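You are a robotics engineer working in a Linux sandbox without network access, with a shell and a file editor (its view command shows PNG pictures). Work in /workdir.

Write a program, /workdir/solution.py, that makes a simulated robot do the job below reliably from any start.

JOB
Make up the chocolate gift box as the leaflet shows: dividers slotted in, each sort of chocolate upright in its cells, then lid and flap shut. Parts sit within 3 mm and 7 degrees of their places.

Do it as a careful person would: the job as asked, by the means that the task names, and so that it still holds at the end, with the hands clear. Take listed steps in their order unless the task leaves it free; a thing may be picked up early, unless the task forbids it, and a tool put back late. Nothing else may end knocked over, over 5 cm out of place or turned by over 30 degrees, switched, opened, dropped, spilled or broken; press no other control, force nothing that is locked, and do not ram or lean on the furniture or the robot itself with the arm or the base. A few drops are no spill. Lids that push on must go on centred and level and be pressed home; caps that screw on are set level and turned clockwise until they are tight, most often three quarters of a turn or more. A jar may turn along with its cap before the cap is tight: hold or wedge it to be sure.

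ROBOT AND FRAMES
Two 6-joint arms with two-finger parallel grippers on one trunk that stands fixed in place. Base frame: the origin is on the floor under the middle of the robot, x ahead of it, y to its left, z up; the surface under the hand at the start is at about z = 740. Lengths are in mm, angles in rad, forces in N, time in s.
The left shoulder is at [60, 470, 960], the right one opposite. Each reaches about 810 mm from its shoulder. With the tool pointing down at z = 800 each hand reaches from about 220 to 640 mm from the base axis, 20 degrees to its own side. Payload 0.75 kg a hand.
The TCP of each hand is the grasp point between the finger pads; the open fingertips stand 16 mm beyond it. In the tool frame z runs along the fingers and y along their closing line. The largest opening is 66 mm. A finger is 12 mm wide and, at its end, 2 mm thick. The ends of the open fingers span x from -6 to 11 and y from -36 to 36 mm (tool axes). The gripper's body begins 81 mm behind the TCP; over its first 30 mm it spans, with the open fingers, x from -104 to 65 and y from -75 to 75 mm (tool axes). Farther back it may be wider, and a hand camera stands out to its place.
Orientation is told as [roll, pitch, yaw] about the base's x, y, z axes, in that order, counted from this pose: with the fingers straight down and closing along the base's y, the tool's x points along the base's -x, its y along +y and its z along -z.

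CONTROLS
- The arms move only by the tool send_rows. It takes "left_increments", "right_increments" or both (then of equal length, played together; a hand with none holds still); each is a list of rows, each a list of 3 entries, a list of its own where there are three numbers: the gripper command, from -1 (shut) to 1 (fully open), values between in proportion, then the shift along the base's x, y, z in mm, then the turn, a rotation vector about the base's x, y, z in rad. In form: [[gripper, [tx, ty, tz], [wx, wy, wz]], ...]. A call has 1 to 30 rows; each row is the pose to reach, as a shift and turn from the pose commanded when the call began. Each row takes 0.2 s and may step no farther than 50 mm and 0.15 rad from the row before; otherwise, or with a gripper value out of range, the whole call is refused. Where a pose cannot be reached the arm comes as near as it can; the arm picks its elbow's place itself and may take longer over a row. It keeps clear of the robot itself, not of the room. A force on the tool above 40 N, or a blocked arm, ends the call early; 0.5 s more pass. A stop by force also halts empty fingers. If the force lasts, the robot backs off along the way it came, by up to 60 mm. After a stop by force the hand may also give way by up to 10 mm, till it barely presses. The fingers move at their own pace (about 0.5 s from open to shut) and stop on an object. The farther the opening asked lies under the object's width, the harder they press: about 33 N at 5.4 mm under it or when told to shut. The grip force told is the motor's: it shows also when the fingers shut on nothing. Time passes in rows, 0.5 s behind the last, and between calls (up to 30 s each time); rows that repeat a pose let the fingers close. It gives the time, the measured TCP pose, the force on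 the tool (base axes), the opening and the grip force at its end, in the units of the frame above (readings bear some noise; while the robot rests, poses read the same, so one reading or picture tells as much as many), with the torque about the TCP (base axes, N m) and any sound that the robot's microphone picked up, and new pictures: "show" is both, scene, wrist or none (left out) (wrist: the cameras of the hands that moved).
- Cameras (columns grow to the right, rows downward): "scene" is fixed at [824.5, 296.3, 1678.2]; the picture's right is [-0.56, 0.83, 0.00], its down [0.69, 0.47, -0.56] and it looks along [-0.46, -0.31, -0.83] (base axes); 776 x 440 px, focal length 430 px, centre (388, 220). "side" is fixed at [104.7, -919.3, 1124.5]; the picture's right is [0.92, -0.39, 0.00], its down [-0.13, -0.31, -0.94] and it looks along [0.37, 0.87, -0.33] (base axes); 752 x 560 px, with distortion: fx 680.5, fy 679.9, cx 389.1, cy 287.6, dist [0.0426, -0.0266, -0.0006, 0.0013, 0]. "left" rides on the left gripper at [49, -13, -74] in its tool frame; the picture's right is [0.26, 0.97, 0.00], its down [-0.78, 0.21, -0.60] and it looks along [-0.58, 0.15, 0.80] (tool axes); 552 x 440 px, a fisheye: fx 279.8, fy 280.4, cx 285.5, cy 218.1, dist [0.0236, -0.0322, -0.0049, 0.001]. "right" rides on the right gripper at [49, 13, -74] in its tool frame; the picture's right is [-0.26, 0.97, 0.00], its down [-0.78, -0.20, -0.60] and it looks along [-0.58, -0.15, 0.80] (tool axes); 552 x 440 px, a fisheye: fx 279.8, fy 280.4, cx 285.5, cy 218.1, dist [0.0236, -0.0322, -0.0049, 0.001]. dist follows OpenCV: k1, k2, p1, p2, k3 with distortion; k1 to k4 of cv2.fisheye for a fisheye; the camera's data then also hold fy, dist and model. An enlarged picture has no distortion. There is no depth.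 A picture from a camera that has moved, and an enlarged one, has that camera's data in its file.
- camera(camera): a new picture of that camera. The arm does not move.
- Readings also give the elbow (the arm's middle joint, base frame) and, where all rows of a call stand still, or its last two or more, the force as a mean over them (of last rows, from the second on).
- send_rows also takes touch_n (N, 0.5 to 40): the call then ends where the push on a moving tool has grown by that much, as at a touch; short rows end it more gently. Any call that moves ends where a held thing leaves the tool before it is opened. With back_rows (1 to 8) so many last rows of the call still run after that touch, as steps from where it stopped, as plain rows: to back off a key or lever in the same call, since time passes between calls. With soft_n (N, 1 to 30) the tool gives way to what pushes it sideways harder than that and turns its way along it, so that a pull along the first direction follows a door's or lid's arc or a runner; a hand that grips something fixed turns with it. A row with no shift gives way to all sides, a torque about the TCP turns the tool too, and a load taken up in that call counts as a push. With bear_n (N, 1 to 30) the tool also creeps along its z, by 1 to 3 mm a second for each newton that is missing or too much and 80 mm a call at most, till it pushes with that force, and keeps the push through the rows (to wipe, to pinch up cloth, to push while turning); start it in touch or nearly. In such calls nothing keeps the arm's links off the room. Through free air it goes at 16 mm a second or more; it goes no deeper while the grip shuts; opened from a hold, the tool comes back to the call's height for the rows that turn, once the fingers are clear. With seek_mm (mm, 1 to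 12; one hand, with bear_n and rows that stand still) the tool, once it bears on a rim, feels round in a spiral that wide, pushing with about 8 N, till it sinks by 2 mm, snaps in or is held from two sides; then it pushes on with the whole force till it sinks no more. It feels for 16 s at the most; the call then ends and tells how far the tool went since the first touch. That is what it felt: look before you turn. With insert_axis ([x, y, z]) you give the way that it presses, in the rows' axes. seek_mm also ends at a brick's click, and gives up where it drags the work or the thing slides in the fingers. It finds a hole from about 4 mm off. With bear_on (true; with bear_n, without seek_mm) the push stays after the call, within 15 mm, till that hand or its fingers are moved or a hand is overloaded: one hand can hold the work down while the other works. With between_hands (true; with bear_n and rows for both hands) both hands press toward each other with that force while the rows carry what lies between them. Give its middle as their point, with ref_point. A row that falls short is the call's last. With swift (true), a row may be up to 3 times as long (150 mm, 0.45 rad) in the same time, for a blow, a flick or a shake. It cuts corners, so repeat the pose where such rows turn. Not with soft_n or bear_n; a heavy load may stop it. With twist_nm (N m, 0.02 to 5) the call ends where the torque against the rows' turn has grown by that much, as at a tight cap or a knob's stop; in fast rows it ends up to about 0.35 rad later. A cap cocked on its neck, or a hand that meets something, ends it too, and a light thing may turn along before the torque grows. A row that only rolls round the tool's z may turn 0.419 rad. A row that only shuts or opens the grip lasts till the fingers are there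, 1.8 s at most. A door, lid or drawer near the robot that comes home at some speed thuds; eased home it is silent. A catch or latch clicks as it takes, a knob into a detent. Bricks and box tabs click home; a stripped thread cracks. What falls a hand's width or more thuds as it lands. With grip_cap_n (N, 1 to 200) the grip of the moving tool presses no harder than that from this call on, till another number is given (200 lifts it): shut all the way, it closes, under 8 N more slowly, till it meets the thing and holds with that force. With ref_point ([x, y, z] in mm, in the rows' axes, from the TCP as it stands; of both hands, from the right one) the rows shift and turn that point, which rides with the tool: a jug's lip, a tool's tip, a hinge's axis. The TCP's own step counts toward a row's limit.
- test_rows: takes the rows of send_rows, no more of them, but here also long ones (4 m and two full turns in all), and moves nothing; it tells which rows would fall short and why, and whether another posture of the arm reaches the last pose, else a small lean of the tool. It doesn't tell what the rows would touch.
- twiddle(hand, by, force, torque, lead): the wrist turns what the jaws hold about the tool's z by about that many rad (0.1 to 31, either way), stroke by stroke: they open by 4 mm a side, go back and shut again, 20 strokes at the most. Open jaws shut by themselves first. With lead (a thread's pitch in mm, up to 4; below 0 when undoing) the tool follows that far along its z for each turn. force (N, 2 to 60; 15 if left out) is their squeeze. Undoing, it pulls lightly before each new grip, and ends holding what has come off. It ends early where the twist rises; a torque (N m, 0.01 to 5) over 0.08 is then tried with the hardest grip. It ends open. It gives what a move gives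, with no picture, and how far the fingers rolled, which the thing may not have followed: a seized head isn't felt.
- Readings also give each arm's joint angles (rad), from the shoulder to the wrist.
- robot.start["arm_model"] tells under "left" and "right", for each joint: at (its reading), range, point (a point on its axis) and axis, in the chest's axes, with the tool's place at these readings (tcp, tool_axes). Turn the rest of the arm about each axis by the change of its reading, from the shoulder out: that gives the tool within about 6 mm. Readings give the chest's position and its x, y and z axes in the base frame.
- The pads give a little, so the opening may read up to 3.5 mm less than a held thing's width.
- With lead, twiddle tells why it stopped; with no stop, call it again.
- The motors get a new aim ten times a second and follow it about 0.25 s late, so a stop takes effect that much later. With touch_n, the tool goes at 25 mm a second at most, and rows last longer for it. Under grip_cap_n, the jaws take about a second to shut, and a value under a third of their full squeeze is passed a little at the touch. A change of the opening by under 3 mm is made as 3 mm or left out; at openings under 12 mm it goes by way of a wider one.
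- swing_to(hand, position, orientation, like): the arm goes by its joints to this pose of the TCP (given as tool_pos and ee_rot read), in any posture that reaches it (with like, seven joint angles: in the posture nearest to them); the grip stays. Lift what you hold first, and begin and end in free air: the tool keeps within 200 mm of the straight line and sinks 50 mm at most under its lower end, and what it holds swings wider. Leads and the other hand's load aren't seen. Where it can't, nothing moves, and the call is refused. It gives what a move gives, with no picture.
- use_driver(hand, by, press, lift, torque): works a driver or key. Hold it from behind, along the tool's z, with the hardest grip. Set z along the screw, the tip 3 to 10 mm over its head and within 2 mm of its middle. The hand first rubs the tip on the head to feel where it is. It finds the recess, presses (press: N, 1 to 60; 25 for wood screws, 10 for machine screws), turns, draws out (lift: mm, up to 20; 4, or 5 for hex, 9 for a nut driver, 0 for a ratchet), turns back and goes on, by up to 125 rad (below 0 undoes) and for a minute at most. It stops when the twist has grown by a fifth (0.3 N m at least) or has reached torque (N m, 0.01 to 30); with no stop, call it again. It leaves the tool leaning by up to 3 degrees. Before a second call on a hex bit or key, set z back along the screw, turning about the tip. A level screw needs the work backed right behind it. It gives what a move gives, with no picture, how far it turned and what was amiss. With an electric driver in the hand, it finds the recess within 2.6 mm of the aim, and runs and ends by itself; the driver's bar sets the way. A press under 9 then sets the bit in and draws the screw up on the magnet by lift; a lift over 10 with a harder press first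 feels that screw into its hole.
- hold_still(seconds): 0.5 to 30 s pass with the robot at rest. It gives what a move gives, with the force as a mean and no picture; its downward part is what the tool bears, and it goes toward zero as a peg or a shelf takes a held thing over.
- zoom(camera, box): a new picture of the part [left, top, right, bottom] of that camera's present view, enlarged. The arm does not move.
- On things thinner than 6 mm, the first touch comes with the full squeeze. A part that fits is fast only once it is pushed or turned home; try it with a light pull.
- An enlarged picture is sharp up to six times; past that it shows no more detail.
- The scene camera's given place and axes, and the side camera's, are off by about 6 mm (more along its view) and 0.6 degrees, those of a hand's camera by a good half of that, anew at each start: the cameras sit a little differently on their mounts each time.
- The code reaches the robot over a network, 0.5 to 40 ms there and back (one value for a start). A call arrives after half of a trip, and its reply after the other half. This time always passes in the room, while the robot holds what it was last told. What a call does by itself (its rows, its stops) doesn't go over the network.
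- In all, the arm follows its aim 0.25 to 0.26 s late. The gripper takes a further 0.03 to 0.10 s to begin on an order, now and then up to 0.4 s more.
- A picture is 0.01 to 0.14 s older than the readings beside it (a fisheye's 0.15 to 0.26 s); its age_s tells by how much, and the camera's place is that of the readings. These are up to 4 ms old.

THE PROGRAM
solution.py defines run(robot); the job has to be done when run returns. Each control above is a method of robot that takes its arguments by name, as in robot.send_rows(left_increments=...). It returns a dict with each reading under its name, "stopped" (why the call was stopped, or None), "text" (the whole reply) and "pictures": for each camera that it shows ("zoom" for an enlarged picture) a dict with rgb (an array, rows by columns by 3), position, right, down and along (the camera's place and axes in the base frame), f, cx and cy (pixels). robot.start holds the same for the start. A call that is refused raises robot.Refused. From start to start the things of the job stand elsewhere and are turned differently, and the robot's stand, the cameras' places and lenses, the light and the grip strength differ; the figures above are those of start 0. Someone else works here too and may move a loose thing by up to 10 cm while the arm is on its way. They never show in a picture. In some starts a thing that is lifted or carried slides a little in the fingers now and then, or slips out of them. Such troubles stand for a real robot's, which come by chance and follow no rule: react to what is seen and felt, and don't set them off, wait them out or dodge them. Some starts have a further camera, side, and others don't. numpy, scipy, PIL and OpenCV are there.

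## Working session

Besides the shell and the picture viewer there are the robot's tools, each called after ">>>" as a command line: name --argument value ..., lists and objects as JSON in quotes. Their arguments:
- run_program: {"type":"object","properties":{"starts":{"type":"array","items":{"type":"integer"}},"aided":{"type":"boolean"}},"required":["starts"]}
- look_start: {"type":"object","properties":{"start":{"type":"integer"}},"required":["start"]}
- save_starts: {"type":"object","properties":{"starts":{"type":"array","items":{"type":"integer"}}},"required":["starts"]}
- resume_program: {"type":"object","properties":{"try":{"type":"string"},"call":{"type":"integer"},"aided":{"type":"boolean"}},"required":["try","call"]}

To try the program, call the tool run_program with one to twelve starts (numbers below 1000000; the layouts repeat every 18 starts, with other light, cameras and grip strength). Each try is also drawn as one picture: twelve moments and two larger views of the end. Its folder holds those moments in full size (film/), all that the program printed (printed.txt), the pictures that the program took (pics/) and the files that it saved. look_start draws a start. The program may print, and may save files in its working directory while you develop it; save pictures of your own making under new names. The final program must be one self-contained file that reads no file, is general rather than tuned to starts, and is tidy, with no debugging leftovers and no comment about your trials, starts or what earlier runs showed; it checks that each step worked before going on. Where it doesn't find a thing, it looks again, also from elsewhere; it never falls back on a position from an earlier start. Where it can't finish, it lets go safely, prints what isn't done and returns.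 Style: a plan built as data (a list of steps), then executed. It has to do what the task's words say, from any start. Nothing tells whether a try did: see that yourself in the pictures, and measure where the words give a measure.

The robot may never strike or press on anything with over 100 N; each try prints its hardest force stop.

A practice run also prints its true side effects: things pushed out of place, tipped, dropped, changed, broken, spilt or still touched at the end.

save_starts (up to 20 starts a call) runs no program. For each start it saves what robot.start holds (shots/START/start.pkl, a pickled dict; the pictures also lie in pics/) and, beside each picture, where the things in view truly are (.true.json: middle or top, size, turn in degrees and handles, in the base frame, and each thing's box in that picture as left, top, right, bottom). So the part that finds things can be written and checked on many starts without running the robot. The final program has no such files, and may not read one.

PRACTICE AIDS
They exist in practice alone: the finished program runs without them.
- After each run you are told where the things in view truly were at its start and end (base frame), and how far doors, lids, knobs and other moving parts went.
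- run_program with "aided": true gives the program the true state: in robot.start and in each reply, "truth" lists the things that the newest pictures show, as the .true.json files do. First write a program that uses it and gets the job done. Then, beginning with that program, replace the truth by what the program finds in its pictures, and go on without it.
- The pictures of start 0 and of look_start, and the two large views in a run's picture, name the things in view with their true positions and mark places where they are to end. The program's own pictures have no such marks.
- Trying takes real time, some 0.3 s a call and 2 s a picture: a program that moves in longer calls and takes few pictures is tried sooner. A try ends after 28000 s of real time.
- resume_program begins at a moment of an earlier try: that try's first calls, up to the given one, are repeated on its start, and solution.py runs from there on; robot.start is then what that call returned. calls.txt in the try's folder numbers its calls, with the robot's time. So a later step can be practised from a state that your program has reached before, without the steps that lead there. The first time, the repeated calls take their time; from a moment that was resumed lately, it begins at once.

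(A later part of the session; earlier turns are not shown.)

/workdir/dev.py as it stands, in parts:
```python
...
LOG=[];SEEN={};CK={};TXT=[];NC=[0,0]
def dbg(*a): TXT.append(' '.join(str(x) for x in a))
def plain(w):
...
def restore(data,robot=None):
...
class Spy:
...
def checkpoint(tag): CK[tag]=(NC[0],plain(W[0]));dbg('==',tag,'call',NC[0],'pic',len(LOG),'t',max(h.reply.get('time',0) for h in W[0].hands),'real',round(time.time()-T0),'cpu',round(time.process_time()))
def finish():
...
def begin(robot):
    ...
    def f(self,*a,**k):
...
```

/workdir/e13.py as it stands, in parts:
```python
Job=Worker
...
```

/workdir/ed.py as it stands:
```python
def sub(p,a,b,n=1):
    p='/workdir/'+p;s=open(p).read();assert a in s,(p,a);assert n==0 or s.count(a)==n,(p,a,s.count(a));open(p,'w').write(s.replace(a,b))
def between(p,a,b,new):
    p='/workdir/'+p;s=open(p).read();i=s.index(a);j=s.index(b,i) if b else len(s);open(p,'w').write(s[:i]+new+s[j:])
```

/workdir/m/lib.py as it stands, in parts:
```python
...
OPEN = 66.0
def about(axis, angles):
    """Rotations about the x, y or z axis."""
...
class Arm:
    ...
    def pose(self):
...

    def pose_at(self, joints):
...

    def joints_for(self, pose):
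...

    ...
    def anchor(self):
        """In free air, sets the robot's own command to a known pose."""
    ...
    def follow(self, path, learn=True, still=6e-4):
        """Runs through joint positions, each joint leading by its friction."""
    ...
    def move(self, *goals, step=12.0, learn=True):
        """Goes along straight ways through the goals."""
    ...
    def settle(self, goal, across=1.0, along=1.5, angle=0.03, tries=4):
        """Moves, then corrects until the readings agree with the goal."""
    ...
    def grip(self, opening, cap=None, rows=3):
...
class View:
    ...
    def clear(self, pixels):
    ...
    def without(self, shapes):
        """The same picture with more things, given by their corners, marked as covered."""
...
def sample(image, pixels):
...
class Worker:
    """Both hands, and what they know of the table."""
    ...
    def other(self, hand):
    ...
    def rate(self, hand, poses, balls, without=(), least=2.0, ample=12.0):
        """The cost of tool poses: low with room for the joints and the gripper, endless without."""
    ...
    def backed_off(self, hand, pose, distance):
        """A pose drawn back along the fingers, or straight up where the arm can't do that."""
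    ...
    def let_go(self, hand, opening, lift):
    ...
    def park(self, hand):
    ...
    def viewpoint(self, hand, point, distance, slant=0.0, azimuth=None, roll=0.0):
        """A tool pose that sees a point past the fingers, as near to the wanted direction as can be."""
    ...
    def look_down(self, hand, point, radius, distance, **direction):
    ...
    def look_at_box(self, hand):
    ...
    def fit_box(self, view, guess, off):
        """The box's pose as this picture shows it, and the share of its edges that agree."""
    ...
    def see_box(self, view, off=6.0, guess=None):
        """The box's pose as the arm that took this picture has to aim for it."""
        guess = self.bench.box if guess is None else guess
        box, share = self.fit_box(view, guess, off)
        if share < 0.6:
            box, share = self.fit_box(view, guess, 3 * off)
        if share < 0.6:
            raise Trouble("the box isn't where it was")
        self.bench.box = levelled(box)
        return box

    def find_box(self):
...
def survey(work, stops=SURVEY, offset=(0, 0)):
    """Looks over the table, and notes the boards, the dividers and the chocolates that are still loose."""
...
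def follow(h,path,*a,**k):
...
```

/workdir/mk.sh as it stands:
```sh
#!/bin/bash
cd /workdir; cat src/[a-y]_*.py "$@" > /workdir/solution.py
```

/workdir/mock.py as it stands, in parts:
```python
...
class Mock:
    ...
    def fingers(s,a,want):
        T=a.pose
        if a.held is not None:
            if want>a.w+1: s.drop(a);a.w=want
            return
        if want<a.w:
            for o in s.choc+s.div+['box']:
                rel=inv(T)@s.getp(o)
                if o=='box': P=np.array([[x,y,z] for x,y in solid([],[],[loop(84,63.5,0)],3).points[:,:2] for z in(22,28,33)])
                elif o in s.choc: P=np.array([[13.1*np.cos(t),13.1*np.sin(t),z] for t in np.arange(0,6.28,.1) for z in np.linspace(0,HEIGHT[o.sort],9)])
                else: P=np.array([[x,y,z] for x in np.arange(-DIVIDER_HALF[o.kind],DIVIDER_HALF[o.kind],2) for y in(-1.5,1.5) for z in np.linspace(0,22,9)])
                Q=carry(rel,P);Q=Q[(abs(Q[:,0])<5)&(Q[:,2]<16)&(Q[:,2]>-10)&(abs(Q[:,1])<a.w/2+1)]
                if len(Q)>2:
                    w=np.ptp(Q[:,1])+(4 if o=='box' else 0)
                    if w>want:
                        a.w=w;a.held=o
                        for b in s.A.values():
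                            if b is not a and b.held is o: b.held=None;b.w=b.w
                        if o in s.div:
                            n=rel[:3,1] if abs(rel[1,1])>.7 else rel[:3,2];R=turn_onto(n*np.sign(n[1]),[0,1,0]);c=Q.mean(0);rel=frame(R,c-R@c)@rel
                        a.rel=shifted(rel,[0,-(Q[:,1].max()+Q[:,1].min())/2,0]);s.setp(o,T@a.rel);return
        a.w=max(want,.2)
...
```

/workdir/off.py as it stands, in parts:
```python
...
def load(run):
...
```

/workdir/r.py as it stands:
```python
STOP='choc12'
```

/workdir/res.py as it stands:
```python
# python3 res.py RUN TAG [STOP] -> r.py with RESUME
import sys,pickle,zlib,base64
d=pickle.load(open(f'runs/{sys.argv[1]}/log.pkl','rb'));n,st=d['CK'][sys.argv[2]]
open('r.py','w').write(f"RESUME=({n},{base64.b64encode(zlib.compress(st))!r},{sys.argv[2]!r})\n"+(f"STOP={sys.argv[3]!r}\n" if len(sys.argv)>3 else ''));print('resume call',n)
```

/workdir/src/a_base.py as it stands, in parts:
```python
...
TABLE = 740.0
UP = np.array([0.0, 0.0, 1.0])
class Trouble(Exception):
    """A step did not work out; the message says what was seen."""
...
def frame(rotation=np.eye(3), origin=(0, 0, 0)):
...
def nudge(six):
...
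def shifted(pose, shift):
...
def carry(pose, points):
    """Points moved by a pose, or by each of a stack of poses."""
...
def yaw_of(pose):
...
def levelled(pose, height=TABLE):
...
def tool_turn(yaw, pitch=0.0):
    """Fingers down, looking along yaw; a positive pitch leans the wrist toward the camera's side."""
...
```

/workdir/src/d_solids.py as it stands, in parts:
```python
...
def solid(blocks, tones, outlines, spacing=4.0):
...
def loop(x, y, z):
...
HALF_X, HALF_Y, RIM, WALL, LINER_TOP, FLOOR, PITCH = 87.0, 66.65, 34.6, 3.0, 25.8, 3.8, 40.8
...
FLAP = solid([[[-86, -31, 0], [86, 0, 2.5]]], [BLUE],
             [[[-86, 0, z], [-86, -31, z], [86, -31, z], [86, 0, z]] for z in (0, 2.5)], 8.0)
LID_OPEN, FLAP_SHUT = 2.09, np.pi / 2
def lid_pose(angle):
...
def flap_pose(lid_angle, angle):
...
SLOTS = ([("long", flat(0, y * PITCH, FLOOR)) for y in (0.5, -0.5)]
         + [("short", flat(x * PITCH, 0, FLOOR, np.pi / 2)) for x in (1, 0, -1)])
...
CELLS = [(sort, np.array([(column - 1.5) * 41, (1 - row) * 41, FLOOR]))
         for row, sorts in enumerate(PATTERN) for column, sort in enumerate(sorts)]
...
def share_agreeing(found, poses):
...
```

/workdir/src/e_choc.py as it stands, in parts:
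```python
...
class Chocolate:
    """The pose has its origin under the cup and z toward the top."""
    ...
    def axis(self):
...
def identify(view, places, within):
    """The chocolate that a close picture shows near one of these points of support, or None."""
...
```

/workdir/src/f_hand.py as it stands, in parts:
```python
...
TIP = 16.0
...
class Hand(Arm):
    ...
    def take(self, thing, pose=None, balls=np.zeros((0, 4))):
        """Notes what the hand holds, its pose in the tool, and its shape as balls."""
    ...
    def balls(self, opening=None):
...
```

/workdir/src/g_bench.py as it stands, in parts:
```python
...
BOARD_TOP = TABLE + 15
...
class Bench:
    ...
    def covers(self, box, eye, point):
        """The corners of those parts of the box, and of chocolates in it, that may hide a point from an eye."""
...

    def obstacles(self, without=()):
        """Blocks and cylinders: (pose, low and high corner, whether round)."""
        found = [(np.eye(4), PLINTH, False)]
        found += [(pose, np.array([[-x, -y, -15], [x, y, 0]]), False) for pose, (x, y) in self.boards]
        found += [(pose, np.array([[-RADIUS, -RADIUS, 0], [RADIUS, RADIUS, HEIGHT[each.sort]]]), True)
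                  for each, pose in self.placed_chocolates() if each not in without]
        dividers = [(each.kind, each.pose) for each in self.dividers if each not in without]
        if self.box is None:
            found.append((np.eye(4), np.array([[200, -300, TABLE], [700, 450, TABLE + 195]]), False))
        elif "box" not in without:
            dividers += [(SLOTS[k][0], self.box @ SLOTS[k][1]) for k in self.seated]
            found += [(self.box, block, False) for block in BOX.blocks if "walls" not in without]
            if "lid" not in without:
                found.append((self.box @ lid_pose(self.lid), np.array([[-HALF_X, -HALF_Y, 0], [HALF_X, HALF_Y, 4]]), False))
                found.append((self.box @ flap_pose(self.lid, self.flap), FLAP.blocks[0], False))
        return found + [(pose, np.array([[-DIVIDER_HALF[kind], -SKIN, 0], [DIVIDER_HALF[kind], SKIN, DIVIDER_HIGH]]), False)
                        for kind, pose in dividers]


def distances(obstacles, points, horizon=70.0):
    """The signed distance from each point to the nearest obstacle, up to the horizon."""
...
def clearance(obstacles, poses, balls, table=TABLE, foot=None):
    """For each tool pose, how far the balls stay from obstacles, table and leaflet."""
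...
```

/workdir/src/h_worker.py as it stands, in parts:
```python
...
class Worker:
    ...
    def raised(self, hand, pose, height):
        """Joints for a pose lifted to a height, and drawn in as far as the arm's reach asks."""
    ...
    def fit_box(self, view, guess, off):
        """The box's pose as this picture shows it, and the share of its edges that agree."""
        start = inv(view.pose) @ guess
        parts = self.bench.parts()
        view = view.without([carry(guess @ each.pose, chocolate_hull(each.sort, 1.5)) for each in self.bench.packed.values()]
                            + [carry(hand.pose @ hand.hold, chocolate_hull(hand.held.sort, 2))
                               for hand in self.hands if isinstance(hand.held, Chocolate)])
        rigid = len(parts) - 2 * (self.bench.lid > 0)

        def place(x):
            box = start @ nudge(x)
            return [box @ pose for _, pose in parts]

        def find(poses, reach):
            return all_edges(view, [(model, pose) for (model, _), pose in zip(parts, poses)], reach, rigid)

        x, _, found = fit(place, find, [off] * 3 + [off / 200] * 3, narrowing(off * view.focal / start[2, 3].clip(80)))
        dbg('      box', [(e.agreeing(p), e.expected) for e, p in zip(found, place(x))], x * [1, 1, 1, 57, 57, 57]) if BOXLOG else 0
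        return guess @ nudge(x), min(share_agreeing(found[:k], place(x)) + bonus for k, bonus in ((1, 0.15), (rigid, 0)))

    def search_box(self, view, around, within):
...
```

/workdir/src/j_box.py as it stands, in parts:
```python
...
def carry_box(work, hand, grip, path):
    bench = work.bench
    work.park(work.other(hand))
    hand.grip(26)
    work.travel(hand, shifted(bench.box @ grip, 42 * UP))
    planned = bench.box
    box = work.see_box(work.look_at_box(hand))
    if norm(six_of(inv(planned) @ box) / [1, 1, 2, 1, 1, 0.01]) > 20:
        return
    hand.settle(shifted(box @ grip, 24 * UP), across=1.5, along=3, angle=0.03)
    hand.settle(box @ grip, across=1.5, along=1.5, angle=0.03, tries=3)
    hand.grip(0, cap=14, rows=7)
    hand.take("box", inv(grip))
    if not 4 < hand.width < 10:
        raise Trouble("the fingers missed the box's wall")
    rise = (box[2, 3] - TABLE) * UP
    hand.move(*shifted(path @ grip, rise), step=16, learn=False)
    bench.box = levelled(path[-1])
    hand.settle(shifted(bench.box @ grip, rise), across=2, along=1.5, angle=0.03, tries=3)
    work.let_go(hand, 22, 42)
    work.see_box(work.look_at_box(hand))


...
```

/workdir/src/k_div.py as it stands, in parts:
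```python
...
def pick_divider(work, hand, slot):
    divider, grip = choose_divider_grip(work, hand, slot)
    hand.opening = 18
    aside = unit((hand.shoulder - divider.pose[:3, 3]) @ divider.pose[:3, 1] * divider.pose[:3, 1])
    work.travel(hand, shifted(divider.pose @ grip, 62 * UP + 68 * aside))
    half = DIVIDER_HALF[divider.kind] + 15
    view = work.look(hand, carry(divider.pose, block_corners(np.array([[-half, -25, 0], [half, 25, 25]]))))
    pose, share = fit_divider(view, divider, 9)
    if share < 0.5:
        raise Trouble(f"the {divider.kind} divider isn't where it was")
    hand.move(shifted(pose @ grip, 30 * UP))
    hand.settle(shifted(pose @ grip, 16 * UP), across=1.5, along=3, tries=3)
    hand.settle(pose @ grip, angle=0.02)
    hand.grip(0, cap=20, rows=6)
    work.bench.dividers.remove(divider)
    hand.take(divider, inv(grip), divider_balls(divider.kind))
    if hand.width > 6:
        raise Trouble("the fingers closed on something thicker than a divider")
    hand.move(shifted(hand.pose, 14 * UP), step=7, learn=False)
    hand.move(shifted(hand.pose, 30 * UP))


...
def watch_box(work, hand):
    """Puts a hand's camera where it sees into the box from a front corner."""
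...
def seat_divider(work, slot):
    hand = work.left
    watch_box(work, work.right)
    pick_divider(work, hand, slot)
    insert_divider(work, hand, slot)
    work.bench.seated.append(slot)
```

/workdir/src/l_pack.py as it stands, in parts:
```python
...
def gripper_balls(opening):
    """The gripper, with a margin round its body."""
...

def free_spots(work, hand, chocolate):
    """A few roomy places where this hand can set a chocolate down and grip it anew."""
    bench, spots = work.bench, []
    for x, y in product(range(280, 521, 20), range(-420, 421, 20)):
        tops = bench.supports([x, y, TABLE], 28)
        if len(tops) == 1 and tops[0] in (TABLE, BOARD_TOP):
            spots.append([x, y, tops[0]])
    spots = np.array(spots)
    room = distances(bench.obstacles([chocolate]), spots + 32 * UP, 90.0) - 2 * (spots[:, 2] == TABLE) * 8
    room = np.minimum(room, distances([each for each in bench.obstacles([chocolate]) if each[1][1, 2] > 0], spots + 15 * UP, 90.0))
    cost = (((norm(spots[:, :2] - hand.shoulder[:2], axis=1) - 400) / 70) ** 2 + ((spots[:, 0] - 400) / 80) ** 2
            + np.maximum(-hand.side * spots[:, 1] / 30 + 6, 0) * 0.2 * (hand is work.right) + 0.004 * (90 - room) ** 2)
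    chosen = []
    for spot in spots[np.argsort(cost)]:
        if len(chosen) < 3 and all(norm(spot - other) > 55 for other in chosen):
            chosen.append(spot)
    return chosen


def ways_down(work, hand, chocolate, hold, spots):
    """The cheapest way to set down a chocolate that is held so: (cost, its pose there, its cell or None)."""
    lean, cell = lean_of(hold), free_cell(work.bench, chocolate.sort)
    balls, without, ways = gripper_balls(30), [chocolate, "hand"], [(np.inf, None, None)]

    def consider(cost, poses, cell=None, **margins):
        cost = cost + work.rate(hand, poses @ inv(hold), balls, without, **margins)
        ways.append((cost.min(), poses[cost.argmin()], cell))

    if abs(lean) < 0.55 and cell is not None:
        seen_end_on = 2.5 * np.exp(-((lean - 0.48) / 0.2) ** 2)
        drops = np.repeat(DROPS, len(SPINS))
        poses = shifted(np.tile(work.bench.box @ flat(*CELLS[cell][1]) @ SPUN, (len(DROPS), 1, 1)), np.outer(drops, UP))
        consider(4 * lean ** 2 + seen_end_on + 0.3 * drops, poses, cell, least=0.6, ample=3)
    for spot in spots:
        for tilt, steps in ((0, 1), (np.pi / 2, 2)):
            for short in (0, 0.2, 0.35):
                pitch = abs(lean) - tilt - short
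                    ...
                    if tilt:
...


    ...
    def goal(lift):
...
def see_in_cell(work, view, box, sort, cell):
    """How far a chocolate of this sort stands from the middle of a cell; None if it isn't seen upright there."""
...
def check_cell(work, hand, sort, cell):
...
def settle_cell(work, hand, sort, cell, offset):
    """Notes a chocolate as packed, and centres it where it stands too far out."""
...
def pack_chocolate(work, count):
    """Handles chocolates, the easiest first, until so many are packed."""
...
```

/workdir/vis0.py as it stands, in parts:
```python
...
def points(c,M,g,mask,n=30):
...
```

```bash
cd /workdir && sed -i "s/(4 if o=='box' else 0)/(5 if o=='box' else 0)/" mock.py; (python3 mock.py 1 > m/o1.txt 2>&1; cp m/dbg.txt m/d1.txt) ; cat m/o1.txt | cut -c1-900; grep -v "settle\|grip \|shares\|miss" m/d1.txt | tail -70 | cut -c1-170
```

```text
--- seed 1 box [418.  38.] -37
choc9 the left hand has no clear way ['pack_chocolate', 'pick_chocolate', 'travel']
[mock] t 720 calls 363 box [332.  18.] -30 seated 5 chocs 8 1.3 lid 2.09 0 hits {}
real 68
== cal call 30 pic 11 t 64.7 real 5 cpu 4
2 ['long', 'long', 'short', 'short', 'short'] 12
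== survey call 48 pic 19 t 98.7 real 13 cpu 13
[331.9  19.6] -30.22862334493733
== near call 62 pic 21 t 135.7 real 14 cpu 14
   down [ 0.4  0.4 -2.2]
== div0 call 87 pic 30 t 181.3 real 17 cpu 17
   down [ 0.2  0.3 -2. ]
== div1 call 112 pic 39 t 225.3 real 20 cpu 19
   down [ 0.3  1.1 -3.3]
== div2 call 139 pic 48 t 274.7 real 23 cpu 23
   down [ 0.1  0.8 -2.7]
== div3 call 167 pic 57 t 325.8 real 28 cpu 27
   down [ 0.4  0.1 -1.3]
== div4 call 193 pic 66 t 371.3 real 32 cpu 31
   see star [ 373.1 -204.3  767.6] [ 0. -0.  1.] 1.1129287995858022 2.3 ('right', np.float64(-15.0), 44)
   hold [-0.3  0.1  0.1] [-15.  -14.9] 1.0 1
   hold [-0.7  0.1 -0. ] [-14.9 -10.4] 0.99 1
   cell [ 0.1 -0.4  4.9 -0.   0.  -0.1] 26.2 yaw 135
   placed 1 star [-0.4  1.5] 0.94 0.89 []
== choc1 call 212 pic 70 t 410.8 real 36 cpu 34
   see nut [ 493.4 -170.6  767. ] [-0. -0.  1.] 0.7719186230740434 2.2 ('right', np.float64(-15.0), 44)
   hold [-0.1  0.   0.4] [-15.  -15.2] 0.95 1
   hold [-0. -0.  0.] [-15.2 -15.2] 0.95 1
   cell [-0.5 -0.   5.7 -0.1  0.1 -0. ] 26.2 yaw 45
   placed 2 nut [ 0.1 -0.2] 0.98 1.37 []
== choc2 call 228 pic 74 t 438.6 real 39 cpu 37
   see foil [ 444.  -203.6  768.6] [-0. -0.  1.] 0.5297126355254704 2.1 ('right', np.float64(-15.0), 44)
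   hold [-0.5  0.  -0. ] [-15. -15.] 1.0 1
   hold [ 0. -0.  0.] [-15.  -15.1] 0.99 1
   cell [ 0.  -0.2  5.2 -0.  -0.   0. ] 26.2 yaw 135
   placed 0 foil [-0.3  0.5] 0.94 1.34 []
== choc3 call 244 pic 78 t 466.6 real 42 cpu 40
   see star [ 540.6 -241.5  767.5] [-0.  0.  1.] 1.3016662210995946 2.2 ('right', np.float64(-15.0), 44)
   hold [0.2 0.1 0.3] [-15. -15.] 1.0 1
   hold [-0.7 -0.   0. ] [-15.  -10.5] 1.0 1
   cell [-0.5 -0.4  3.3 -0.1  0.1  0. ] 26.2 yaw 45
   placed 3 star [0.8 0.3] 0.96 0.92 []
== choc4 call 260 pic 82 t 495.8 real 45 cpu 43
   see nut [ 391.2 -314.4  767. ] [0. 0. 1.] 0.8582576805821418 1.8 ('right', np.float64(-7.0), 44)
   hold [-0.5  0.1  0.1] [-7.5 -7.6] 0.96 1
   hold [-0.1 -0.1  0.2] [-7.6 -7.6] 0.96 1
   cell [ 0.1 -0.1  5.2  0.   0.  -0. ] 26.2 yaw 135
   placed 4 nut [-0.3  0.1] 0.99 1.33 []
== choc5 call 276 pic 86 t 526.0 real 48 cpu 46
   see foil [ 526.9 -343.9  768.5] [-0. -0.  1.] 1.3029751935360991 1.7 ('right', np.float64(0.0), 44)
   hold [-0.   0.1  0.7] [0.  0.2] 1.0 1
   hold [-0.  -0.   0.1] [0.2 0.2] 0.95 1
   cell [ 0.2 -0.   3.7  0.  -0.1 -0. ] 26.2 yaw 45
   placed 5 foil [0.2 0.1] 0.87 1.3 []
== choc6 call 292 pic 90 t 555.4 real 51 cpu 49
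   see star [ 307.4 -254.7  753.5] [-0.7  0.8 -0. ] 0.9931561894379684 10.7 ('right', np.float64(68.0), 44)
   hold [0.1 0.1 0.3] [67.5 67.5] 1.0 1
   see star [ 278.3 -237.9  752.9] [-0.  0.  1.] 1.6790271055888297 1.9 ('right', np.float64(0.0), 44)
   hold [-0.3  0.2  1. ] [ 0.  -1.9] 1.0 1
   hold [-0.5  0.1 -0.4] [-1.9  1.7] 0.97 1
   cell [-0.  -0.1  3.3  0.  -0.   0. ] 26.2 yaw -135
   placed 8 star [-0.9 -0.6] 0.88 0.86 []
== choc7 call 321 pic 96 t 613.7 real 58 cpu 55
   see star [ 524.  -416.1  753.5] [-0.5 -0.9 -0. ] 1.6762263519602811 9.5 ('right', np.float64(-45.0), 44)
   hold [-0.3  0.1  0.8] [-45.  -44.2] 1.0 1
   see star [ 278.8 -179.7  752.6] [-0.  0.  1.] 1.0289553084293175 1.7 ('right', np.float64(0.0), 44)
   hold [ 0.2  0.1 -0.1] [0.  0.1] 1.0 1
   hold [-0.3  0.1 -0.6] [0.1 3.3] 0.96 1
   cell [ 0.2 -0.5  4.3 -0.1 -0.1 -0.1] 26.2 yaw 135
   placed 10 star [-0.6  1.3] 0.87 0.86 []
== choc8 call 351 pic 102 t 679.7 real 64 cpu 61
   see nut [296.8 -81.5 752.6] [-0.  0. -1.] 2.5946796151422404 18.7 ('left', np.float64(-157.0), 44)
   hold [ 0.2 -0.3  1.7] [-157.5 -155.1] 1.0 1
```

```bash
cd /workdir && cp m/log.pkl m/log1.pkl; python3 res.py 027_start3 div4 choc12; ./mk.sh dev.py e13.py r.py
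```

```text
resume call 253
```

>>> resume_program --try "027_start3" --call 253 --aided true

```text
start 3: the program ran to its end; ended at 477 s after 4 calls; force stops 0; side effects: none; picture: runs/030_start3/film.png
truly, at the start (base frame, mm): chocolate gift box middle [481.0, 5.0, 757.0], turned 111.0 degrees; long divider middle [594.0, 266.0, 766.0], turned -92.0 degrees; long divider middle [552.0, 268.0, 766.0], turned -92.0 degrees; short divider middle [510.0, 269.0, 766.0], turned -92.0 degrees; short divider middle [468.0, 271.0, 766.0], turned -92.0 degrees; short divider middle [426.0, 272.0, 766.0], turned -92.0 degrees; foiled chocolate middle [397.0, -148.0, 768.0], turned -178.0 degrees; star chocolate middle [499.0, -271.0, 767.0], turned 63.0 degrees; nut chocolate middle [360.0, -411.0, 752.0], turned 116.0 degrees; star chocolate middle [446.0, -157.0, 767.0], turned -104.0 degrees; nut chocolate middle [440.0, -241.0, 767.0], turned -76.0 degrees; foiled chocolate middle [558.0, -252.0, 768.0], turned -48.0 degrees; foiled chocolate middle [367.0, -311.0, 753.0], turned 113.0 degrees; nut chocolate middle [479.0, -350.0, 767.0], turned 162.0 degrees; star chocolate middle [650.0, -240.0, 753.0], turned 105.0 degrees; nut chocolate middle [618.0, -432.0, 753.0], turned -163.0 degrees
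truly, at the end (base frame, mm): chocolate gift box middle [343.0, 38.0, 757.0], turned -28.0 degrees; long divider middle [333.0, 20.0, 755.0], turned -28.0 degrees; long divider middle [352.0, 56.0, 755.0], turned -28.0 degrees; short divider middle [307.0, 57.0, 755.0], turned -118.0 degrees; short divider middle [343.0, 38.0, 755.0], turned 62.0 degrees; short divider middle [379.0, 19.0, 755.0], turned 62.0 degrees; foiled chocolate middle [418.0, -204.0, 768.0], turned 178.0 degrees; star chocolate middle [499.0, -271.0, 767.0], turned 63.0 degrees; nut chocolate middle [360.0, -411.0, 752.0], turned 116.0 degrees; star chocolate middle [446.0, -157.0, 767.0], turned -104.0 degrees; nut chocolate middle [440.0, -241.0, 767.0], turned -76.0 degrees; foiled chocolate middle [558.0, -252.0, 768.0], turned -48.0 degrees; foiled chocolate middle [367.0, -311.0, 753.0], turned 113.0 degrees; nut chocolate middle [479.0, -350.0, 767.0], turned 162.0 degrees; star chocolate middle [650.0, -240.0, 753.0], turned 105.0 degrees; nut chocolate middle [618.0, -432.0, 753.0], turned -163.0 degrees
choc1 the foil chocolate isn't where it was ['pack_chocolate', 'pick_chocolate', 'see_chocolate']
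```

```bash
cd /workdir && grep -l "88" e*.py; grep -n "88" -B12 -A12 $(grep -l "\-88" e[1-9].py e1[0-2].py | tail -1) | cut -c1-220 | head -60; cat >> dev.py <<'E'
_travel=Worker.travel
def travel(w,hand,goal,*a,**k):
    try: return _travel(w,hand,goal,*a,**k)
    except Trouble:
        CK['noway']=(NC[0],plain(w),hand.name,goal);raise
Worker.travel=travel
E
echo "STOP='choc12'" > r.py; ./mk.sh dev.py e13.py r.py; python3 mock.py 1 | cut -c1-300
cat > t27.py <<'E'
exec(open('off.py').read())
d=pickle.load(open(sys.argv[1],'rb'));n,st,name,goal=d['CK']['noway'];w=restore(st);h=getattr(w,name)
print(name,h.joints,h.pose[:3,3],h.joints_for(goal),goal[:3,3],'other',w.other(h).pose[:3,3],h.width,h.opening)
for P in (h.pose,goal):
    B=h.balls();print([(k,round(float(g),1)) for k,o in enumerate(w.obstacles(h)) for g in [(distances([o],carry(P,B[:,:3]))-B[:,3]).min()] if g<16],clearance([],P[None],B))
E
python3 t27.py m/log.pkl
```

```text
e2.py
e3.py
e9.py
1-def aim(z,xhint):
2-    z=unit(z); y=unit(np.cross(z,xhint)); return np.stack([np.cross(y,z),y,z],1)
3-def run(robot):
4-    L,R=Arm(robot,'left'),Arm(robot,'right')
5-    L.opening=0
6-    L.anchor();R.anchor()
7-    R.move(frame(tool_turn(0),[400,-520,980]))
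8:    B=flat(359,16,740,np.radians(-88))
9-    def P(y,z,x=-20):
10-        Rr=aim([0,0.15,-1],[1,0,0])
11-        return shifted(B@frame(Rr,np.array([x,y,z])-16*Rr[:,2]),[-1,-5,0])
12:    L.move(P(-88,120));L.settle(P(-88,50));say(L,'above')
13-    C=B[:3,3]+[-60,0,30]
14-    zoomat(robot,'side',C,90)
15-    for y,z in ((-86,30),(-82,20),(-77,12),(-73,12),(-70,12),(-67,12),(-85,14),(-85,100)):
16-        L.move(P(y,z),step=6);say(L,(y,z))
17-        r=zoomat(robot,'side',C,90);print(things(r,'box')[0]['centre'])
--- seed 1 box [418.  38.] -37
choc9 the left hand has no clear way ['pack_chocolate', 'pick_chocolate', 'travel', 'travel']
[mock] t 720 calls 363 box [332.  18.] -30 seated 5 chocs 8 1.3 lid 2.09 0 hits {}
real 64
left [-0.1  0.9  1.3 -0.4  1.6  2.6] [445.4 334.6 806.1] [-0.9  0.4  2.3  1.3  0.8  0.7] [381.1 297.5 807.7] other [ 300.1 -479.6  940.2] 40.7 52
[] [20.8]
[(0, 14.0)] [28.]
```

```bash
cd /workdir && cat >> t27.py <<'E'
_c=clearance
def clearance(o,p,b,**k):
    g=_c(o,p,b,**k)
    if len(p)>1: print(len(p),g.min().round(1),g.argmin(),p[g.argmin(),:3,3],_c([],p,b).min().round(1))
    return g
h.adrift=False;h.follow=lambda p:print('OK',len(p))
try: _travel(w,h,goal)
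except Trouble as t: print(t)
print(w.bench.boards,[c.middle for c in w.bench.chocolates])
E
python3 t27.py m/log.pkl
```

```text
left [-0.1  0.9  1.3 -0.4  1.6  2.6] [445.4 334.6 806.1] [-0.9  0.4  2.3  1.3  0.8  0.7] [381.1 297.5 807.7] other [ 300.1 -479.6  940.2] 40.7 52
[] [20.8]
[(0, 14.0)] [28.]
55 -10.6 7 [418.9 342.2 788.6] 12.3
61 -6.2 11 [416.2 343.  795.4] 20.3
73 2.9 60 [381.1 297.5 850. ] 20.8
88 2.1 76 [384.5 295.8 857.3] 20.8
94 -3.5 62 [297.5 266.6 829.1] 20.8
97 -3.0 65 [299.4 268.4 829.8] 20.8
103 1.6 93 [389.  293.4 855.4] 20.8
106 -3.2 78 [332.6 290.6 838.6] 20.8
112 1.2 103 [392.4 291.4 854.6] 20.8
118 2.1 106 [384.5 295.8 857.3] 20.8
130 1.6 120 [389.  293.4 855.4] 20.8
136 1.2 127 [392.4 291.4 854.6] 20.8
the left hand has no clear way
[(array([[   0. ,   -1. ,    0. ,  456. ],
       [   1. ,    0. ,    0. , -246.2],
       [   0. ,    0. ,    1. ,  755. ],
       [   0. ,    0. ,    0. ,    1. ]]), array([136., 112.])), (array([[  0.1,  -1. ,   0. , 414. ],
       [  1. ,   0.1,   0. , 308.4],
       [  0. ,   0. ,   1. , 755. ],
       [  0. ,   0. ,   0. ,   1. ]]), array([136., 112.]))] [array([420. , 320. , 768.5]), array([ 379.8, -400.2,  752. ]), array([550.1, -43.3, 753.5]), array([608.4, -77.3, 753.5])]
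```

```bash
cd /workdir && python3 - <<'E'
from ed import *
between('src/h_worker.py','    def travel(','    def backed_off','''    def routes(self, hand, goal):
        """Ways to a goal as joint paths: plain ones first, the shortest ahead, then ones by chance places."""
        def path_through(stops):
            path = [hand.joints]
            for stop in stops + [hand.joints_for(goal)]:
                a, count = path[-1], int(np.ceil(abs((stop - path[-1]) * [23, 23, 19, 10.5, 10.5, 8.4]).max() - 0.01))
                path += [a + (stop - a) * k / count for k in range(1, count + 1)]
            return np.array(path)

        start, front = hand.pose, frame(tool_turn(-0.7 * hand.side), [270, 230 * hand.side, 0])
        plain = [path_through([])]
        for height in (815, 850, 900, 960, 1010):
            first, middle, last = (self.raised(hand, pose, max(height, 850 * (pose is front))) for pose in (start, front, goal))
            middle[5] = (first[5] + last[5]) / 2
            plain += [path_through([first, last]), path_through([first, middle, last])]
        yield from sorted(plain, key=len)
        chance = np.random.default_rng(0)
        for _ in range(120):
            ends = [shifted(pose, chance.normal([0, 0, 35], [40, 40, 15])) for pose in (start, goal)]
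            heights = 0, chance.uniform(820, 1000)
            yield path_through([self.raised(hand, ends[k], heights[level]) for k, level in ((0, 0), (0, 1), (1, 1), (1, 0))])

    def travel(self, hand, goal, without=(), margin=14.0):
        """Takes the first way that keeps clear of everything known, or else the clearest."""
        obstacles, balls = self.obstacles(hand, without), hand.balls()
        if hand.adrift and clearance(obstacles, hand.pose[None], balls)[0] > 10:
            hand.anchor()
        best, least = None, np.inf
        for tried, path in enumerate(self.routes(hand, goal)):
            if least < 2 or least < 6 and tried > 10:
                break
            fine = np.vstack([path[:1]] + [a + (b - a) * [[1 / 3], [2 / 3], [1]] for a, b in zip(path, path[1:])])
            poses = hand.pose_at(fine)
            gaps = clearance(obstacles, poses, balls)
            run = np.r_[0, np.cumsum(norm(np.diff(poses[:, :3, 3], axis=0), axis=1))]
            short = (np.minimum(margin, np.minimum(gaps[0] + run / 8, gaps[-1] + (run[-1] - run) / 8)) - gaps).max()
            if short < least:
                best, least = path, short
        if least > margin - 4:
            raise Trouble(f"the {hand.name} hand has no clear way")
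        if len(best) > 1:
            hand.follow(best[1:])

''')
E
python3 t27.py m/log.pkl | tail -22 | head -14
```

```text
55 -10.6 7 [418.9 342.2 788.6] 12.3
61 -6.2 11 [416.2 343.  795.4] 20.3
73 2.9 60 [381.1 297.5 850. ] 20.8
88 2.1 76 [384.5 295.8 857.3] 20.8
97 -3.0 65 [299.4 268.4 829.8] 20.8
103 1.6 93 [389.  293.4 855.4] 20.8
106 -3.2 78 [332.6 290.6 838.6] 20.8
112 1.2 103 [392.4 291.4 854.6] 20.8
118 2.1 106 [384.5 295.8 857.3] 20.8
130 1.6 120 [389.  293.4 855.4] 20.8
136 1.2 127 [392.4 291.4 854.6] 20.8
91 -13.9 83 [385.9 275.7 853.7] 20.8
109 -10.9 102 [356.1 299.2 807.9] -4.4
85 10.7 78 [376.9 303.5 829.1] 20.8
```

```bash
cd /workdir && cat > src/m_lid.py <<'E'


# ------------------------------------------------------------------ lid and flap

STROKE_TURNS = np.array([tool_turn(yaw, lean) for yaw in np.radians(np.arange(0, 360, 15))
                         for lean in (-1.05, -0.9, -0.7, -0.5, -0.25, 0, 0.25, 0.5, 0.7, 0.9, 1.05)])
LID_BAND = solid([], [], [loop(HALF_X - 6.5, HALF_Y - 6.5, 2)[:4]], 12).points
FLAP_BAND = np.array([[x, -25, 1] for x in range(-70, 71, 10)])


def blue_share(view, pose, points):
    pixels = view.spot(carry(pose, points))
    return np.mean(np.where(view.clear(pixels), sample(view.tone, pixels) > 0.2, 0.5))


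def see_lid(work, hand):
    """Looks down on the box, and notes how far lid and flap stand open."""
    bench = work.bench
    work.park(work.other(hand))
    hand.opening = OPEN
    view = work.look_down(hand, bench.box[:3, 3] + 30 * UP, 150, 290, slant=0.15)
    fits = []
    for bench.lid, bench.flap in ((0, 0), (0, FLAP_SHUT), (LID_OPEN, 0)):
        fits.append(work.fit_box(view, bench.box, 20))
    box, share = max(fits, key=lambda each: each[1])
    if share < 0.5:
        raise Trouble("the box isn't where it was")
    angles = np.r_[0, np.linspace(0.2, LID_OPEN, 25)]
    shares = [blue_share(view, box @ lid_pose(angle), LID_BAND) for angle in angles]
    bench.box, bench.lid = levelled(box), angles[np.argmax(shares) * (shares[0] < 0.9)]
    sticks_out = max(blue_share(view, box @ flap_pose(0, angle), FLAP_BAND) for angle in (0, 0.4, 0.8))
    bench.flap = FLAP_SHUT if bench.lid == 0 and sticks_out < 0.4 else 0.0
    dbg("   lid", [round(s, 2) for _, s in fits], np.round(shares, 2)[::3] * 100, round(sticks_out, 2), bench.lid, bench.flap, bench.box[:2, 3])


def stroke_poses(turns, tips):
    """Tool poses for each of the turns (first axis) with the fingertips at each of the points."""
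    return frame(np.repeat(turns[:, None], len(tips), 1), tips - TIP * turns[:, None, :, 2])


def best_stroke(work, strokes, costs, lid_angles):
    """Of strokes in the box's frame, the one where only the fingertips come near: (hand, stroke)."""
    bench, options = work.bench, []
    balls = gripper_balls(0)
    behind_tips = balls[balls[:, 2] < -10]
    for hand in work.hands:
        cost = costs + work.rate(hand, bench.box @ strokes[:, 0], balls, ["hand"], least=4, ample=10)
        for k in np.linspace(1, strokes.shape[1] - 1, 5).astype(int):
            able = np.isfinite(cost)
            if able.any():
                poses = bench.box @ strokes[able, k]
                gap = clearance(bench.lid_blocks(lid_angles[k]), poses, behind_tips)
                cost[able] += (work.rate(hand, poses, behind_tips, ["lid", "hand"], least=3) / 2
                               + np.where(gap > 0, np.maximum(8 - gap, 0) / 4, np.inf))
        options.append((cost.min(), hand, strokes[cost.argmin()]))
    cost, hand, stroke = min(options, key=lambda option: option[0])
    if not np.isfinite(cost):
        raise Trouble("no hand can get at the lid")
    dbg("   stroke", hand.name, round(cost, 1), stroke[0, :3, 2], stroke[0, :3, 0], stroke[0, :3, 3])
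    return hand, stroke


def begin_stroke(work, hand, stroke):
    """Brings the shut fingertips to the stroke's start; returns the stroke as this arm has to aim for it."""
    work.park(work.other(hand))
    hand.opening = OPEN
    box = work.see_box(work.look_down(hand, work.bench.box[:3, 3] + 30 * UP, 120, 230, slant=0.3))
    hand.grip(0, cap=14)
    work.travel(hand, box @ stroke[0])
    hand.settle(box @ stroke[0], across=2, along=2)
    return box @ stroke


def shut_lid(work):
    """Pushes the lid over from behind; past the upright it sinks by its own weight."""
    bench = work.bench
    for _ in range(3):
        if bench.lid == 0:
            return
        angles = np.linspace(bench.lid + 0.22, max(bench.lid - 1.4, 0.03), 16)
        strokes = np.vstack([stroke_poses(STROKE_TURNS, np.array([carry(lid_pose(angle), [x, -45, 5]) for angle in angles]))
                             for x in (-68, -35, 0, 35, 68)])
        hand, stroke = best_stroke(work, strokes, 2 * (1 + strokes[:, 0, 2, 2]), np.minimum(angles - 0.04, bench.lid))
        stroke = begin_stroke(work, hand, stroke)
        hand.move(*stroke, step=7, learn=False)
        bench.lid = angles[-1]
        hand.move(work.backed_off(hand, shifted(hand.pose, 30 * UP), 20))
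        see_lid(work, hand)
    if bench.lid > 0:
        raise Trouble("the lid doesn't stay down")


def shut_flap(work):
    """Folds the flap down the front wall and presses it until its catch takes."""
    bench = work.bench
    for press in (2, 5, 9):
        if bench.flap > 0:
            return
        tips = [carry(flap_pose(0, angle), [0, -23, 2.5 + 4.5 * max(np.sin(angle), 0)])
                for angle in np.linspace(-0.7, FLAP_SHUT, 12)]
        turns = np.array([about(2, aside) @ about(0, lean) @ tool_turn(yaw) for aside in (0, -0.3, 0.3)
                          for lean in (0.45, 0.6, 0.75) for yaw in (-np.pi / 2, np.pi / 2)])
        strokes = np.vstack([stroke_poses(turns, np.add(tips, [x, 0, 0])) for x in (0, -25, 25)])
        costs = abs(strokes[:, 0, 0, 3]) / 20 + 3 * abs(strokes[:, 0, 1, 1])
        hand, stroke = best_stroke(work, strokes, costs, np.full(len(tips), np.pi / 2))
        stroke = begin_stroke(work, hand, stroke)
        inward, hand.clicked = bench.box[:3, 1], False
        hand.move(*stroke, step=6, learn=False)
        if not hand.clicked:
            hand.move(shifted(stroke[-1], press * inward), step=2, learn=False)
        dbg("   flap", press, hand.clicked)
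        hand.move(shifted(stroke[-1], -14 * inward + 5 * UP), shifted(stroke[-1], -30 * inward + 55 * UP))
        see_lid(work, hand)
        if bench.lid > 0:
            raise Trouble("the lid has come open")
    if bench.flap == 0:
        raise Trouble("the flap doesn't stay shut")
E
cat > src/n_stock.py <<'E'


# ------------------------------------------------------------------ taking stock

def look_into_box(work, hand):
    """A view from straight above the open box, and the box's pose in it."""
    bench = work.bench
    work.park(work.other(hand))
    hand.opening = OPEN
    work.travel(hand, work.viewpoint(hand, bench.box[:3, 3] + 20 * UP, 215, slant=0.12, azimuth=yaw_of(bench.box) + np.pi / 2))
    view = work.look_at_box(hand)
    return view, work.see_box(view, 10)


def note_strays(work, view, box):
    """Notes chocolates that have got into free cells."""
    bench = work.bench
    for cell, (sort, place) in enumerate(CELLS):
        if cell not in bench.packed:
            floor = carry(box, place)
            found = identify(view.without(bench.covers(box, view.pose[:3, 3], floor + 12 * UP)), [floor], 8)
            if found is not None:
                pose = inv(box) @ found.pose
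                dbg("   stray", cell, found.sort, found.axis, pose[:3, 3] - place)
                if found.sort == sort and found.axis[2] > 0.95:
                    bench.packed[cell] = Chocolate(sort, levelled(pose, FLOOR))
                else:
                    bench.chocolates.append(Chocolate(found.sort, bench.box @ pose))


def inspect_box(work):
    """Checks every divider and chocolate once more, and sets right what is amiss."""
    bench, hand = work.bench, work.right
    pack_chocolate(work, len(CELLS))
    view, box = look_into_box(work, hand)
    offsets = {cell: see_in_cell(work, view, box, sort, cell) for cell, (sort, _) in enumerate(CELLS)}
    for cell, offset in offsets.items():
        if offset is None or norm(offset) > 2.1:
            sort, place = CELLS[cell]
            work.travel(hand, work.viewpoint(hand, carry(bench.box, place), 150, azimuth=yaw_of(bench.box) + np.pi / 2))
            settle_cell(work, hand, sort, cell, check_cell(work, hand, sort, cell))


def put_down(work, hand):
    """Lowers what the hand holds on to the table, as it hangs, and lets go."""
    if hand.held != "box":
        lowest = (carry(hand.pose, hand.balls()[:, :3])[:, 2] - hand.balls()[:, 3]).min()
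        load = carry(hand.pose @ hand.hold, hand.held_balls[:, :3].mean(0))
        goal = shifted(hand.pose, free_spots(work, hand)[0] - [*load[:2], lowest])
        work.travel(hand, shifted(goal, 25 * UP))
    else:
        work.bench.box = levelled(hand.pose @ hand.hold)
        goal = work.bench.box @ inv(hand.hold)
    hand.settle(goal, across=4, along=2, angle=0.06, tries=2)
    work.let_go(hand, hand.width + 14, 42)


def free_hands(work, keep_divider):
    """Gets both hands clear of the things; a divider may stay in the hand, as it can't stand on its own."""
    for hand in work.hands:
        if hand.held is not None and hand.width < (18 if isinstance(hand.held, Chocolate) else 0.6):
            hand.take(None)
        if hand.held == "box":
            put_down(work, hand)
        if clearance(work.bench.obstacles(), hand.pose[None], hand.balls())[0] < 10:
            hand.move(hand.pose_at(work.raised(hand, hand.pose, hand.pose[2, 3] + 36)), step=8, learn=False)
    for hand in work.hands:
        if hand.held is not None and not (keep_divider and isinstance(hand.held, Divider)):
            put_down(work, hand)
        work.park(hand)


def take_stock(work, attempt):
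    """After trouble, finds out anew where everything is."""
    bench = work.bench
    free_hands(work, keep_divider=True)
    if not bench.boards:
        return
    if len(bench.packed) == len(CELLS) and bench.lid < LID_OPEN:
        return see_lid(work, work.right)
    try:
        view, box = look_into_box(work, work.right)
    except Trouble:
        work.find_box()
        view, box = look_into_box(work, work.right)
    if work.left.held is None:
        survey(work, offset=35 * about(2, 2.4 * attempt)[:2, 0])
        if len(bench.seated) == len(SLOTS):
            note_strays(work, view, box)
E
cat > src/z_run.py <<'E'


# ------------------------------------------------------------------ the plan

@dataclass
class Step:
    """An action checks its own result, and raises Trouble where it is amiss."""
    name: str
    action: object
    arguments: tuple = ()
    attempts: int = 5


PLAN = [Step("measure the fingers", Worker.measure_fingers, attempts=2),
        Step("find the box", Worker.find_box, attempts=2),
        Step("calibrate the arms", Worker.calibrate, attempts=3),
        Step("survey the table", survey),
        Step("draw the box near", draw_box_near),
        *[Step(f"slot in divider {slot + 1} ({kind})", seat_divider, (slot,)) for slot, (kind, _) in enumerate(SLOTS)],
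        *[Step(f"pack chocolate {count}", pack_chocolate, (count,)) for count in range(1, len(CELLS) + 1)],
        Step("inspect the box", inspect_box),
        Step("shut the lid", shut_lid, attempts=3),
        Step("shut the flap", shut_flap, attempts=3)]


def perform(work, step, failures):
    """Tries a step, taking stock after each failure; tells whether it was done."""
    for attempt in range(step.attempts):
        try:
            if attempt:
                take_stock(work, attempt)
            step.action(work, *step.arguments)
            return True
        except failures as trouble:
            print(f"{step.name}: {trouble}")
    return False


def run(robot):
    work, failures = Worker(robot), (Trouble, robot.Refused, ValueError, cv2.error)
    undone = list(PLAN)
    while undone and perform(work, undone[0], failures):
        undone.pop(0)
    try:
        free_hands(work, keep_divider=False)
    except failures as trouble:
        print(f"the hands could not be cleared: {trouble}")
    print("Not done: " + ", ".join(step.name for step in undone) if undone else "The box is made up and shut.")
E
python3 - <<'E'
from ed import *
sub('src/g_bench.py','''                found.append((self.box @ lid_pose(self.lid), np.array([[-HALF_X, -HALF_Y, 0], [HALF_X, HALF_Y, 4]]), False))
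                found.append((self.box @ flap_pose(self.lid, self.flap), FLAP.blocks[0], False))
''','''                found += self.lid_blocks(self.lid)
''')
sub('src/g_bench.py','''    def obstacles(self, without=()):''','''    def lid_blocks(self, angle):
        return [(self.box @ lid_pose(angle), np.array([[-HALF_X, -HALF_Y, 0], [HALF_X, HALF_Y, 4]]), False),
                (self.box @ flap_pose(angle, self.flap), FLAP.blocks[0], False)]

    def obstacles(self, without=()):''')
p='src/l_pack.py'
between(p,'def free_spots','def ways_down','''def free_spots(work, hand, chocolate=None):
    """A few roomy places where this hand can set a chocolate down and grip it anew."""
    bench = work.bench
    supports = [(x, y, bench.supports([x, y, TABLE], 28)) for x, y in product(range(280, 521, 20), range(-420, 421, 20))]
    spots = np.array([[x, y, tops[0]] for x, y, tops in supports if tops in ([TABLE], [BOARD_TOP])])
    standing = [(pose, block, is_round) for pose, block, is_round in bench.obstacles([chocolate]) if block[1, 2] > 0]
    room = distances(standing, spots + 15 * UP, 90.0)
    room = np.minimum(room, 30 + distances(bench.obstacles([chocolate]), spots + 14 * UP, 90.0) + 60 * (spots[:, 2] > TABLE))
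    cost = (((norm(spots[:, :2] - hand.shoulder[:2], axis=1) - 400) / 70) ** 2 + ((spots[:, 0] - 400) / 80) ** 2
            + 0.004 * (90 - room) ** 2)
    chosen = []
    for spot in spots[np.argsort(cost)]:
        if len(chosen) < 3 and all(norm(spot - other) > 55 for other in chosen):
            chosen.append(spot)
    return chosen


''')
p='src/k_div.py'
sub(p,'''    if hand.width > 6:
        raise''','''    if hand.width > 6:
        work.let_go(hand, 18, 36)
        raise''')
sub(p,'''    watch_box(work, work.right)
    pick_divider(work, hand, slot)
''','''    watch_box(work, work.right)
    if hand.held is None:
        pick_divider(work, hand, slot)
''')
sub('src/j_box.py','''    if not 4 < hand.width < 10:
        raise''','''    if not 4 < hand.width < 10:
        work.let_go(hand, 26, 42)
        raise''')
E
cat > e13.py <<'E'
Job=Worker
def run(robot):
    w=begin(robot);failures=(Trouble,robot.Refused,ValueError,cv2.error)
    names=['fing','find','cal','survey','near']+[f'div{k}' for k in range(5)]+[f'choc{k}' for k in range(1,13)]+['insp','lid','flap']
    def wrapped(f):
        def g(*a,**k):
            try: return f(*a,**k)
            except failures as t:
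                dbg('!!',repr(t),[f'{x.name}' for x in traceback.extract_tb(t.__traceback__)][1:],'call',NC[0],'pic',len(LOG));CK[f'fail{len(CK)}']=(NC[0],plain(w));raise
        return g
    globals()['take_stock']=wrapped(take_stock)
    try:
        for n,step in list(zip(names,PLAN))[names.index(RESUME[2])+1 if 'RESUME' in globals() else 0:]:
            step.action=wrapped(step.action)
            if not perform(w,step,failures): print('GAVE UP',n);break
            checkpoint(n)
            if n=='survey' or n=='near': b=w.bench;dbg(len(b.boards),[d.kind[0] for d in b.dividers],len(b.chocolates),b.box[:2,3],round(np.degrees(yaw_of(b.box))))
            if n==globals().get('STOP'): return
        free_hands(w,False)
    finally: finish()
E
cat mk.sh; sed -i 's/\[a-y\]_/[a-z]_/' mk.sh; echo "" > r.py; ./mk.sh dev.py e13.py r.py; python3 mock.py 1 | cut -c1-600;  grep -v "settle\|grip \|shares\|miss" m/dbg.txt | tail -42 | cut -c1-170
```

```text
#!/bin/bash
cd /workdir; cat src/[a-y]_*.py "$@" > /workdir/solution.py
--- seed 1 box [418.  38.] -37
shut the flap: the box isn't where it was
shut the flap: the box isn't where it was
shut the flap: the box isn't where it was
GAVE UP flap
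[mock] t 1088 calls 546 box [332.  18.] -30 seated 5 chocs 12 1.4 lid 0.0 0 hits {}
real 113
   see foil [ 439.4 -303.9  768.5] [-0.5 -0.9  0. ] 0.4734214031640249 9.5 ('right', np.float64(53.0), 44)
   hold [-0.2  0.1  0.1] [52.5 52.5] 1.0 1
   see foil [ 379.3 -200.7  768.5] [-0.  0.  1.] 0.8215152999707698 1.7 ('right', np.float64(0.0), 44)
   hold [-0.1  0.1  0.4] [0.  0.1] 1.0 1
   hold [-0.  0. -0.] [0.1 0.2] 0.91 1
   cell [ 0.1 -0.4  5.  -0.  -0.  -0. ] 26.2 yaw 135
   placed 11 foil [-0.1  0.8] 0.91 1.29 []
== choc11 call 477 pic 128 t 910.9 real 94 cpu 91
   see nut [ 381.4 -401.4  752.1] [ 0. -0. -1.] 0.235627069832276 16.9 ('right', np.float64(142.0), 44)
   hold [-0.5 -0.   0.4] [142.5 142.9] 1.0 1
   see nut [ 419.7 -316.8  768.5] [0.5 0.9 0. ] -0.13958901575517757 9.4 ('right', np.float64(45.0), 44)
   hold [0.2 0.1 0.1] [45.  45.7] 1.0 1
   see nut [ 399.7 -260.2  767. ] [0. 0. 1.] 0.8752584937162737 1.6 ('right', np.float64(0.0), 44)
   hold [0.5 0.1 0.5] [ 0.  -0.1] 0.97 1
   hold [-0.1 -0.   0.1] [-0.1  0.2] 1.0 1
   cell [-0.3 -0.2  2.9 -0.   0.   0. ] 26.2 yaw 45
   placed 9 nut [ 0.4 -0.2] 1.0 1.32 []
== choc12 call 519 pic 136 t 994.7 real 103 cpu 100
   placed 0 foil [-0.2  0.1] 0.92 1.3 []
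   placed 1 star [-0.6  1.6] 0.78 0.78 []
   placed 2 nut [ 0.6 -0.2] 1.0 1.25 []
   placed 3 star [0.8 0.9] 0.93 0.84 []
   placed 4 nut [-0.1  0.5] 1.0 1.27 []
   placed 5 foil [-0.5  0.8] 0.87 1.21 []
   placed 6 foil [-0.3  0.9] 0.87 1.21 []
   placed 7 nut [0.3 0.1] 1.0 1.27 []
   placed 8 star [0.9 0.9] 0.81 0.86 []
   placed 9 nut [ 0.4 -0.1] 0.95 1.13 []
   placed 10 star [0.7 0.3] 0.6 0.78 []
   placed 11 foil [-0.1  0.9] 0.87 1.23 []
== insp call 521 pic 137 t 997.6 real 104 cpu 101
   stroke left 1.1 [-0.  -0.8 -0.6] [-0.  -0.6  0.8] [-68.  158.1 124.1]
   lid [0.15, 0.15, 0.51] [100.  76.  61.  48.  15.  12.  39.   8.   9.] 1.0 0.0 0.0 [333.3  19.8]
== lid call 534 pic 139 t 1039.5 real 109 cpu 105
   stroke right 5.9 [-0.1  0.4 -0.9] [ 0.3 -0.9 -0.4] [  2.1 -89.3  67.6]
!! Trouble("the box isn't where it was") ['shut_flap', 'begin_stroke', 'see_box'] call 537 pic 140
   lid [0.15, 0.15, 0.54] [100.  33.  15.  15.   0.   5.   8.  11.  11.] 1.0 0.0 0.0 [331.4  18.7]
   stroke right 6.5 [-0.1  0.4 -0.9] [ 0.3 -0.9 -0.4] [ 27.1 -89.3  67.6]
!! Trouble("the box isn't where it was") ['shut_flap', 'begin_stroke', 'see_box'] call 542 pic 142
   lid [0.15, 0.15, 0.54] [100.  33.  18.  15.   0.   5.   8.  11.  11.] 1.0 0.0 0.0 [331.3  18.7]
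   stroke right 6.5 [-0.1  0.4 -0.9] [ 0.3 -0.9 -0.4] [ 27.1 -89.3  67.6]
!! Trouble("the box isn't where it was") ['shut_flap', 'begin_stroke', 'see_box'] call 547 pic 144
```

```bash
cd /workdir && python3 - <<'E'
from ed import *
sub('src/h_worker.py','''        return guess @ nudge(x), min(share_agreeing(found[:k], place(x)) + bonus for k, bonus in ((1, 0.15), (rigid, 0)))
''','''        walls = share_agreeing(found[:1], place(x)) if self.bench.lid else 1
        return guess @ nudge(x), min(walls + 0.15, share_agreeing(found, place(x)))
''')
E
python3 res.py 027_start3 div4; ./mk.sh dev.py e13.py r.py
```

```text
resume call 253
```

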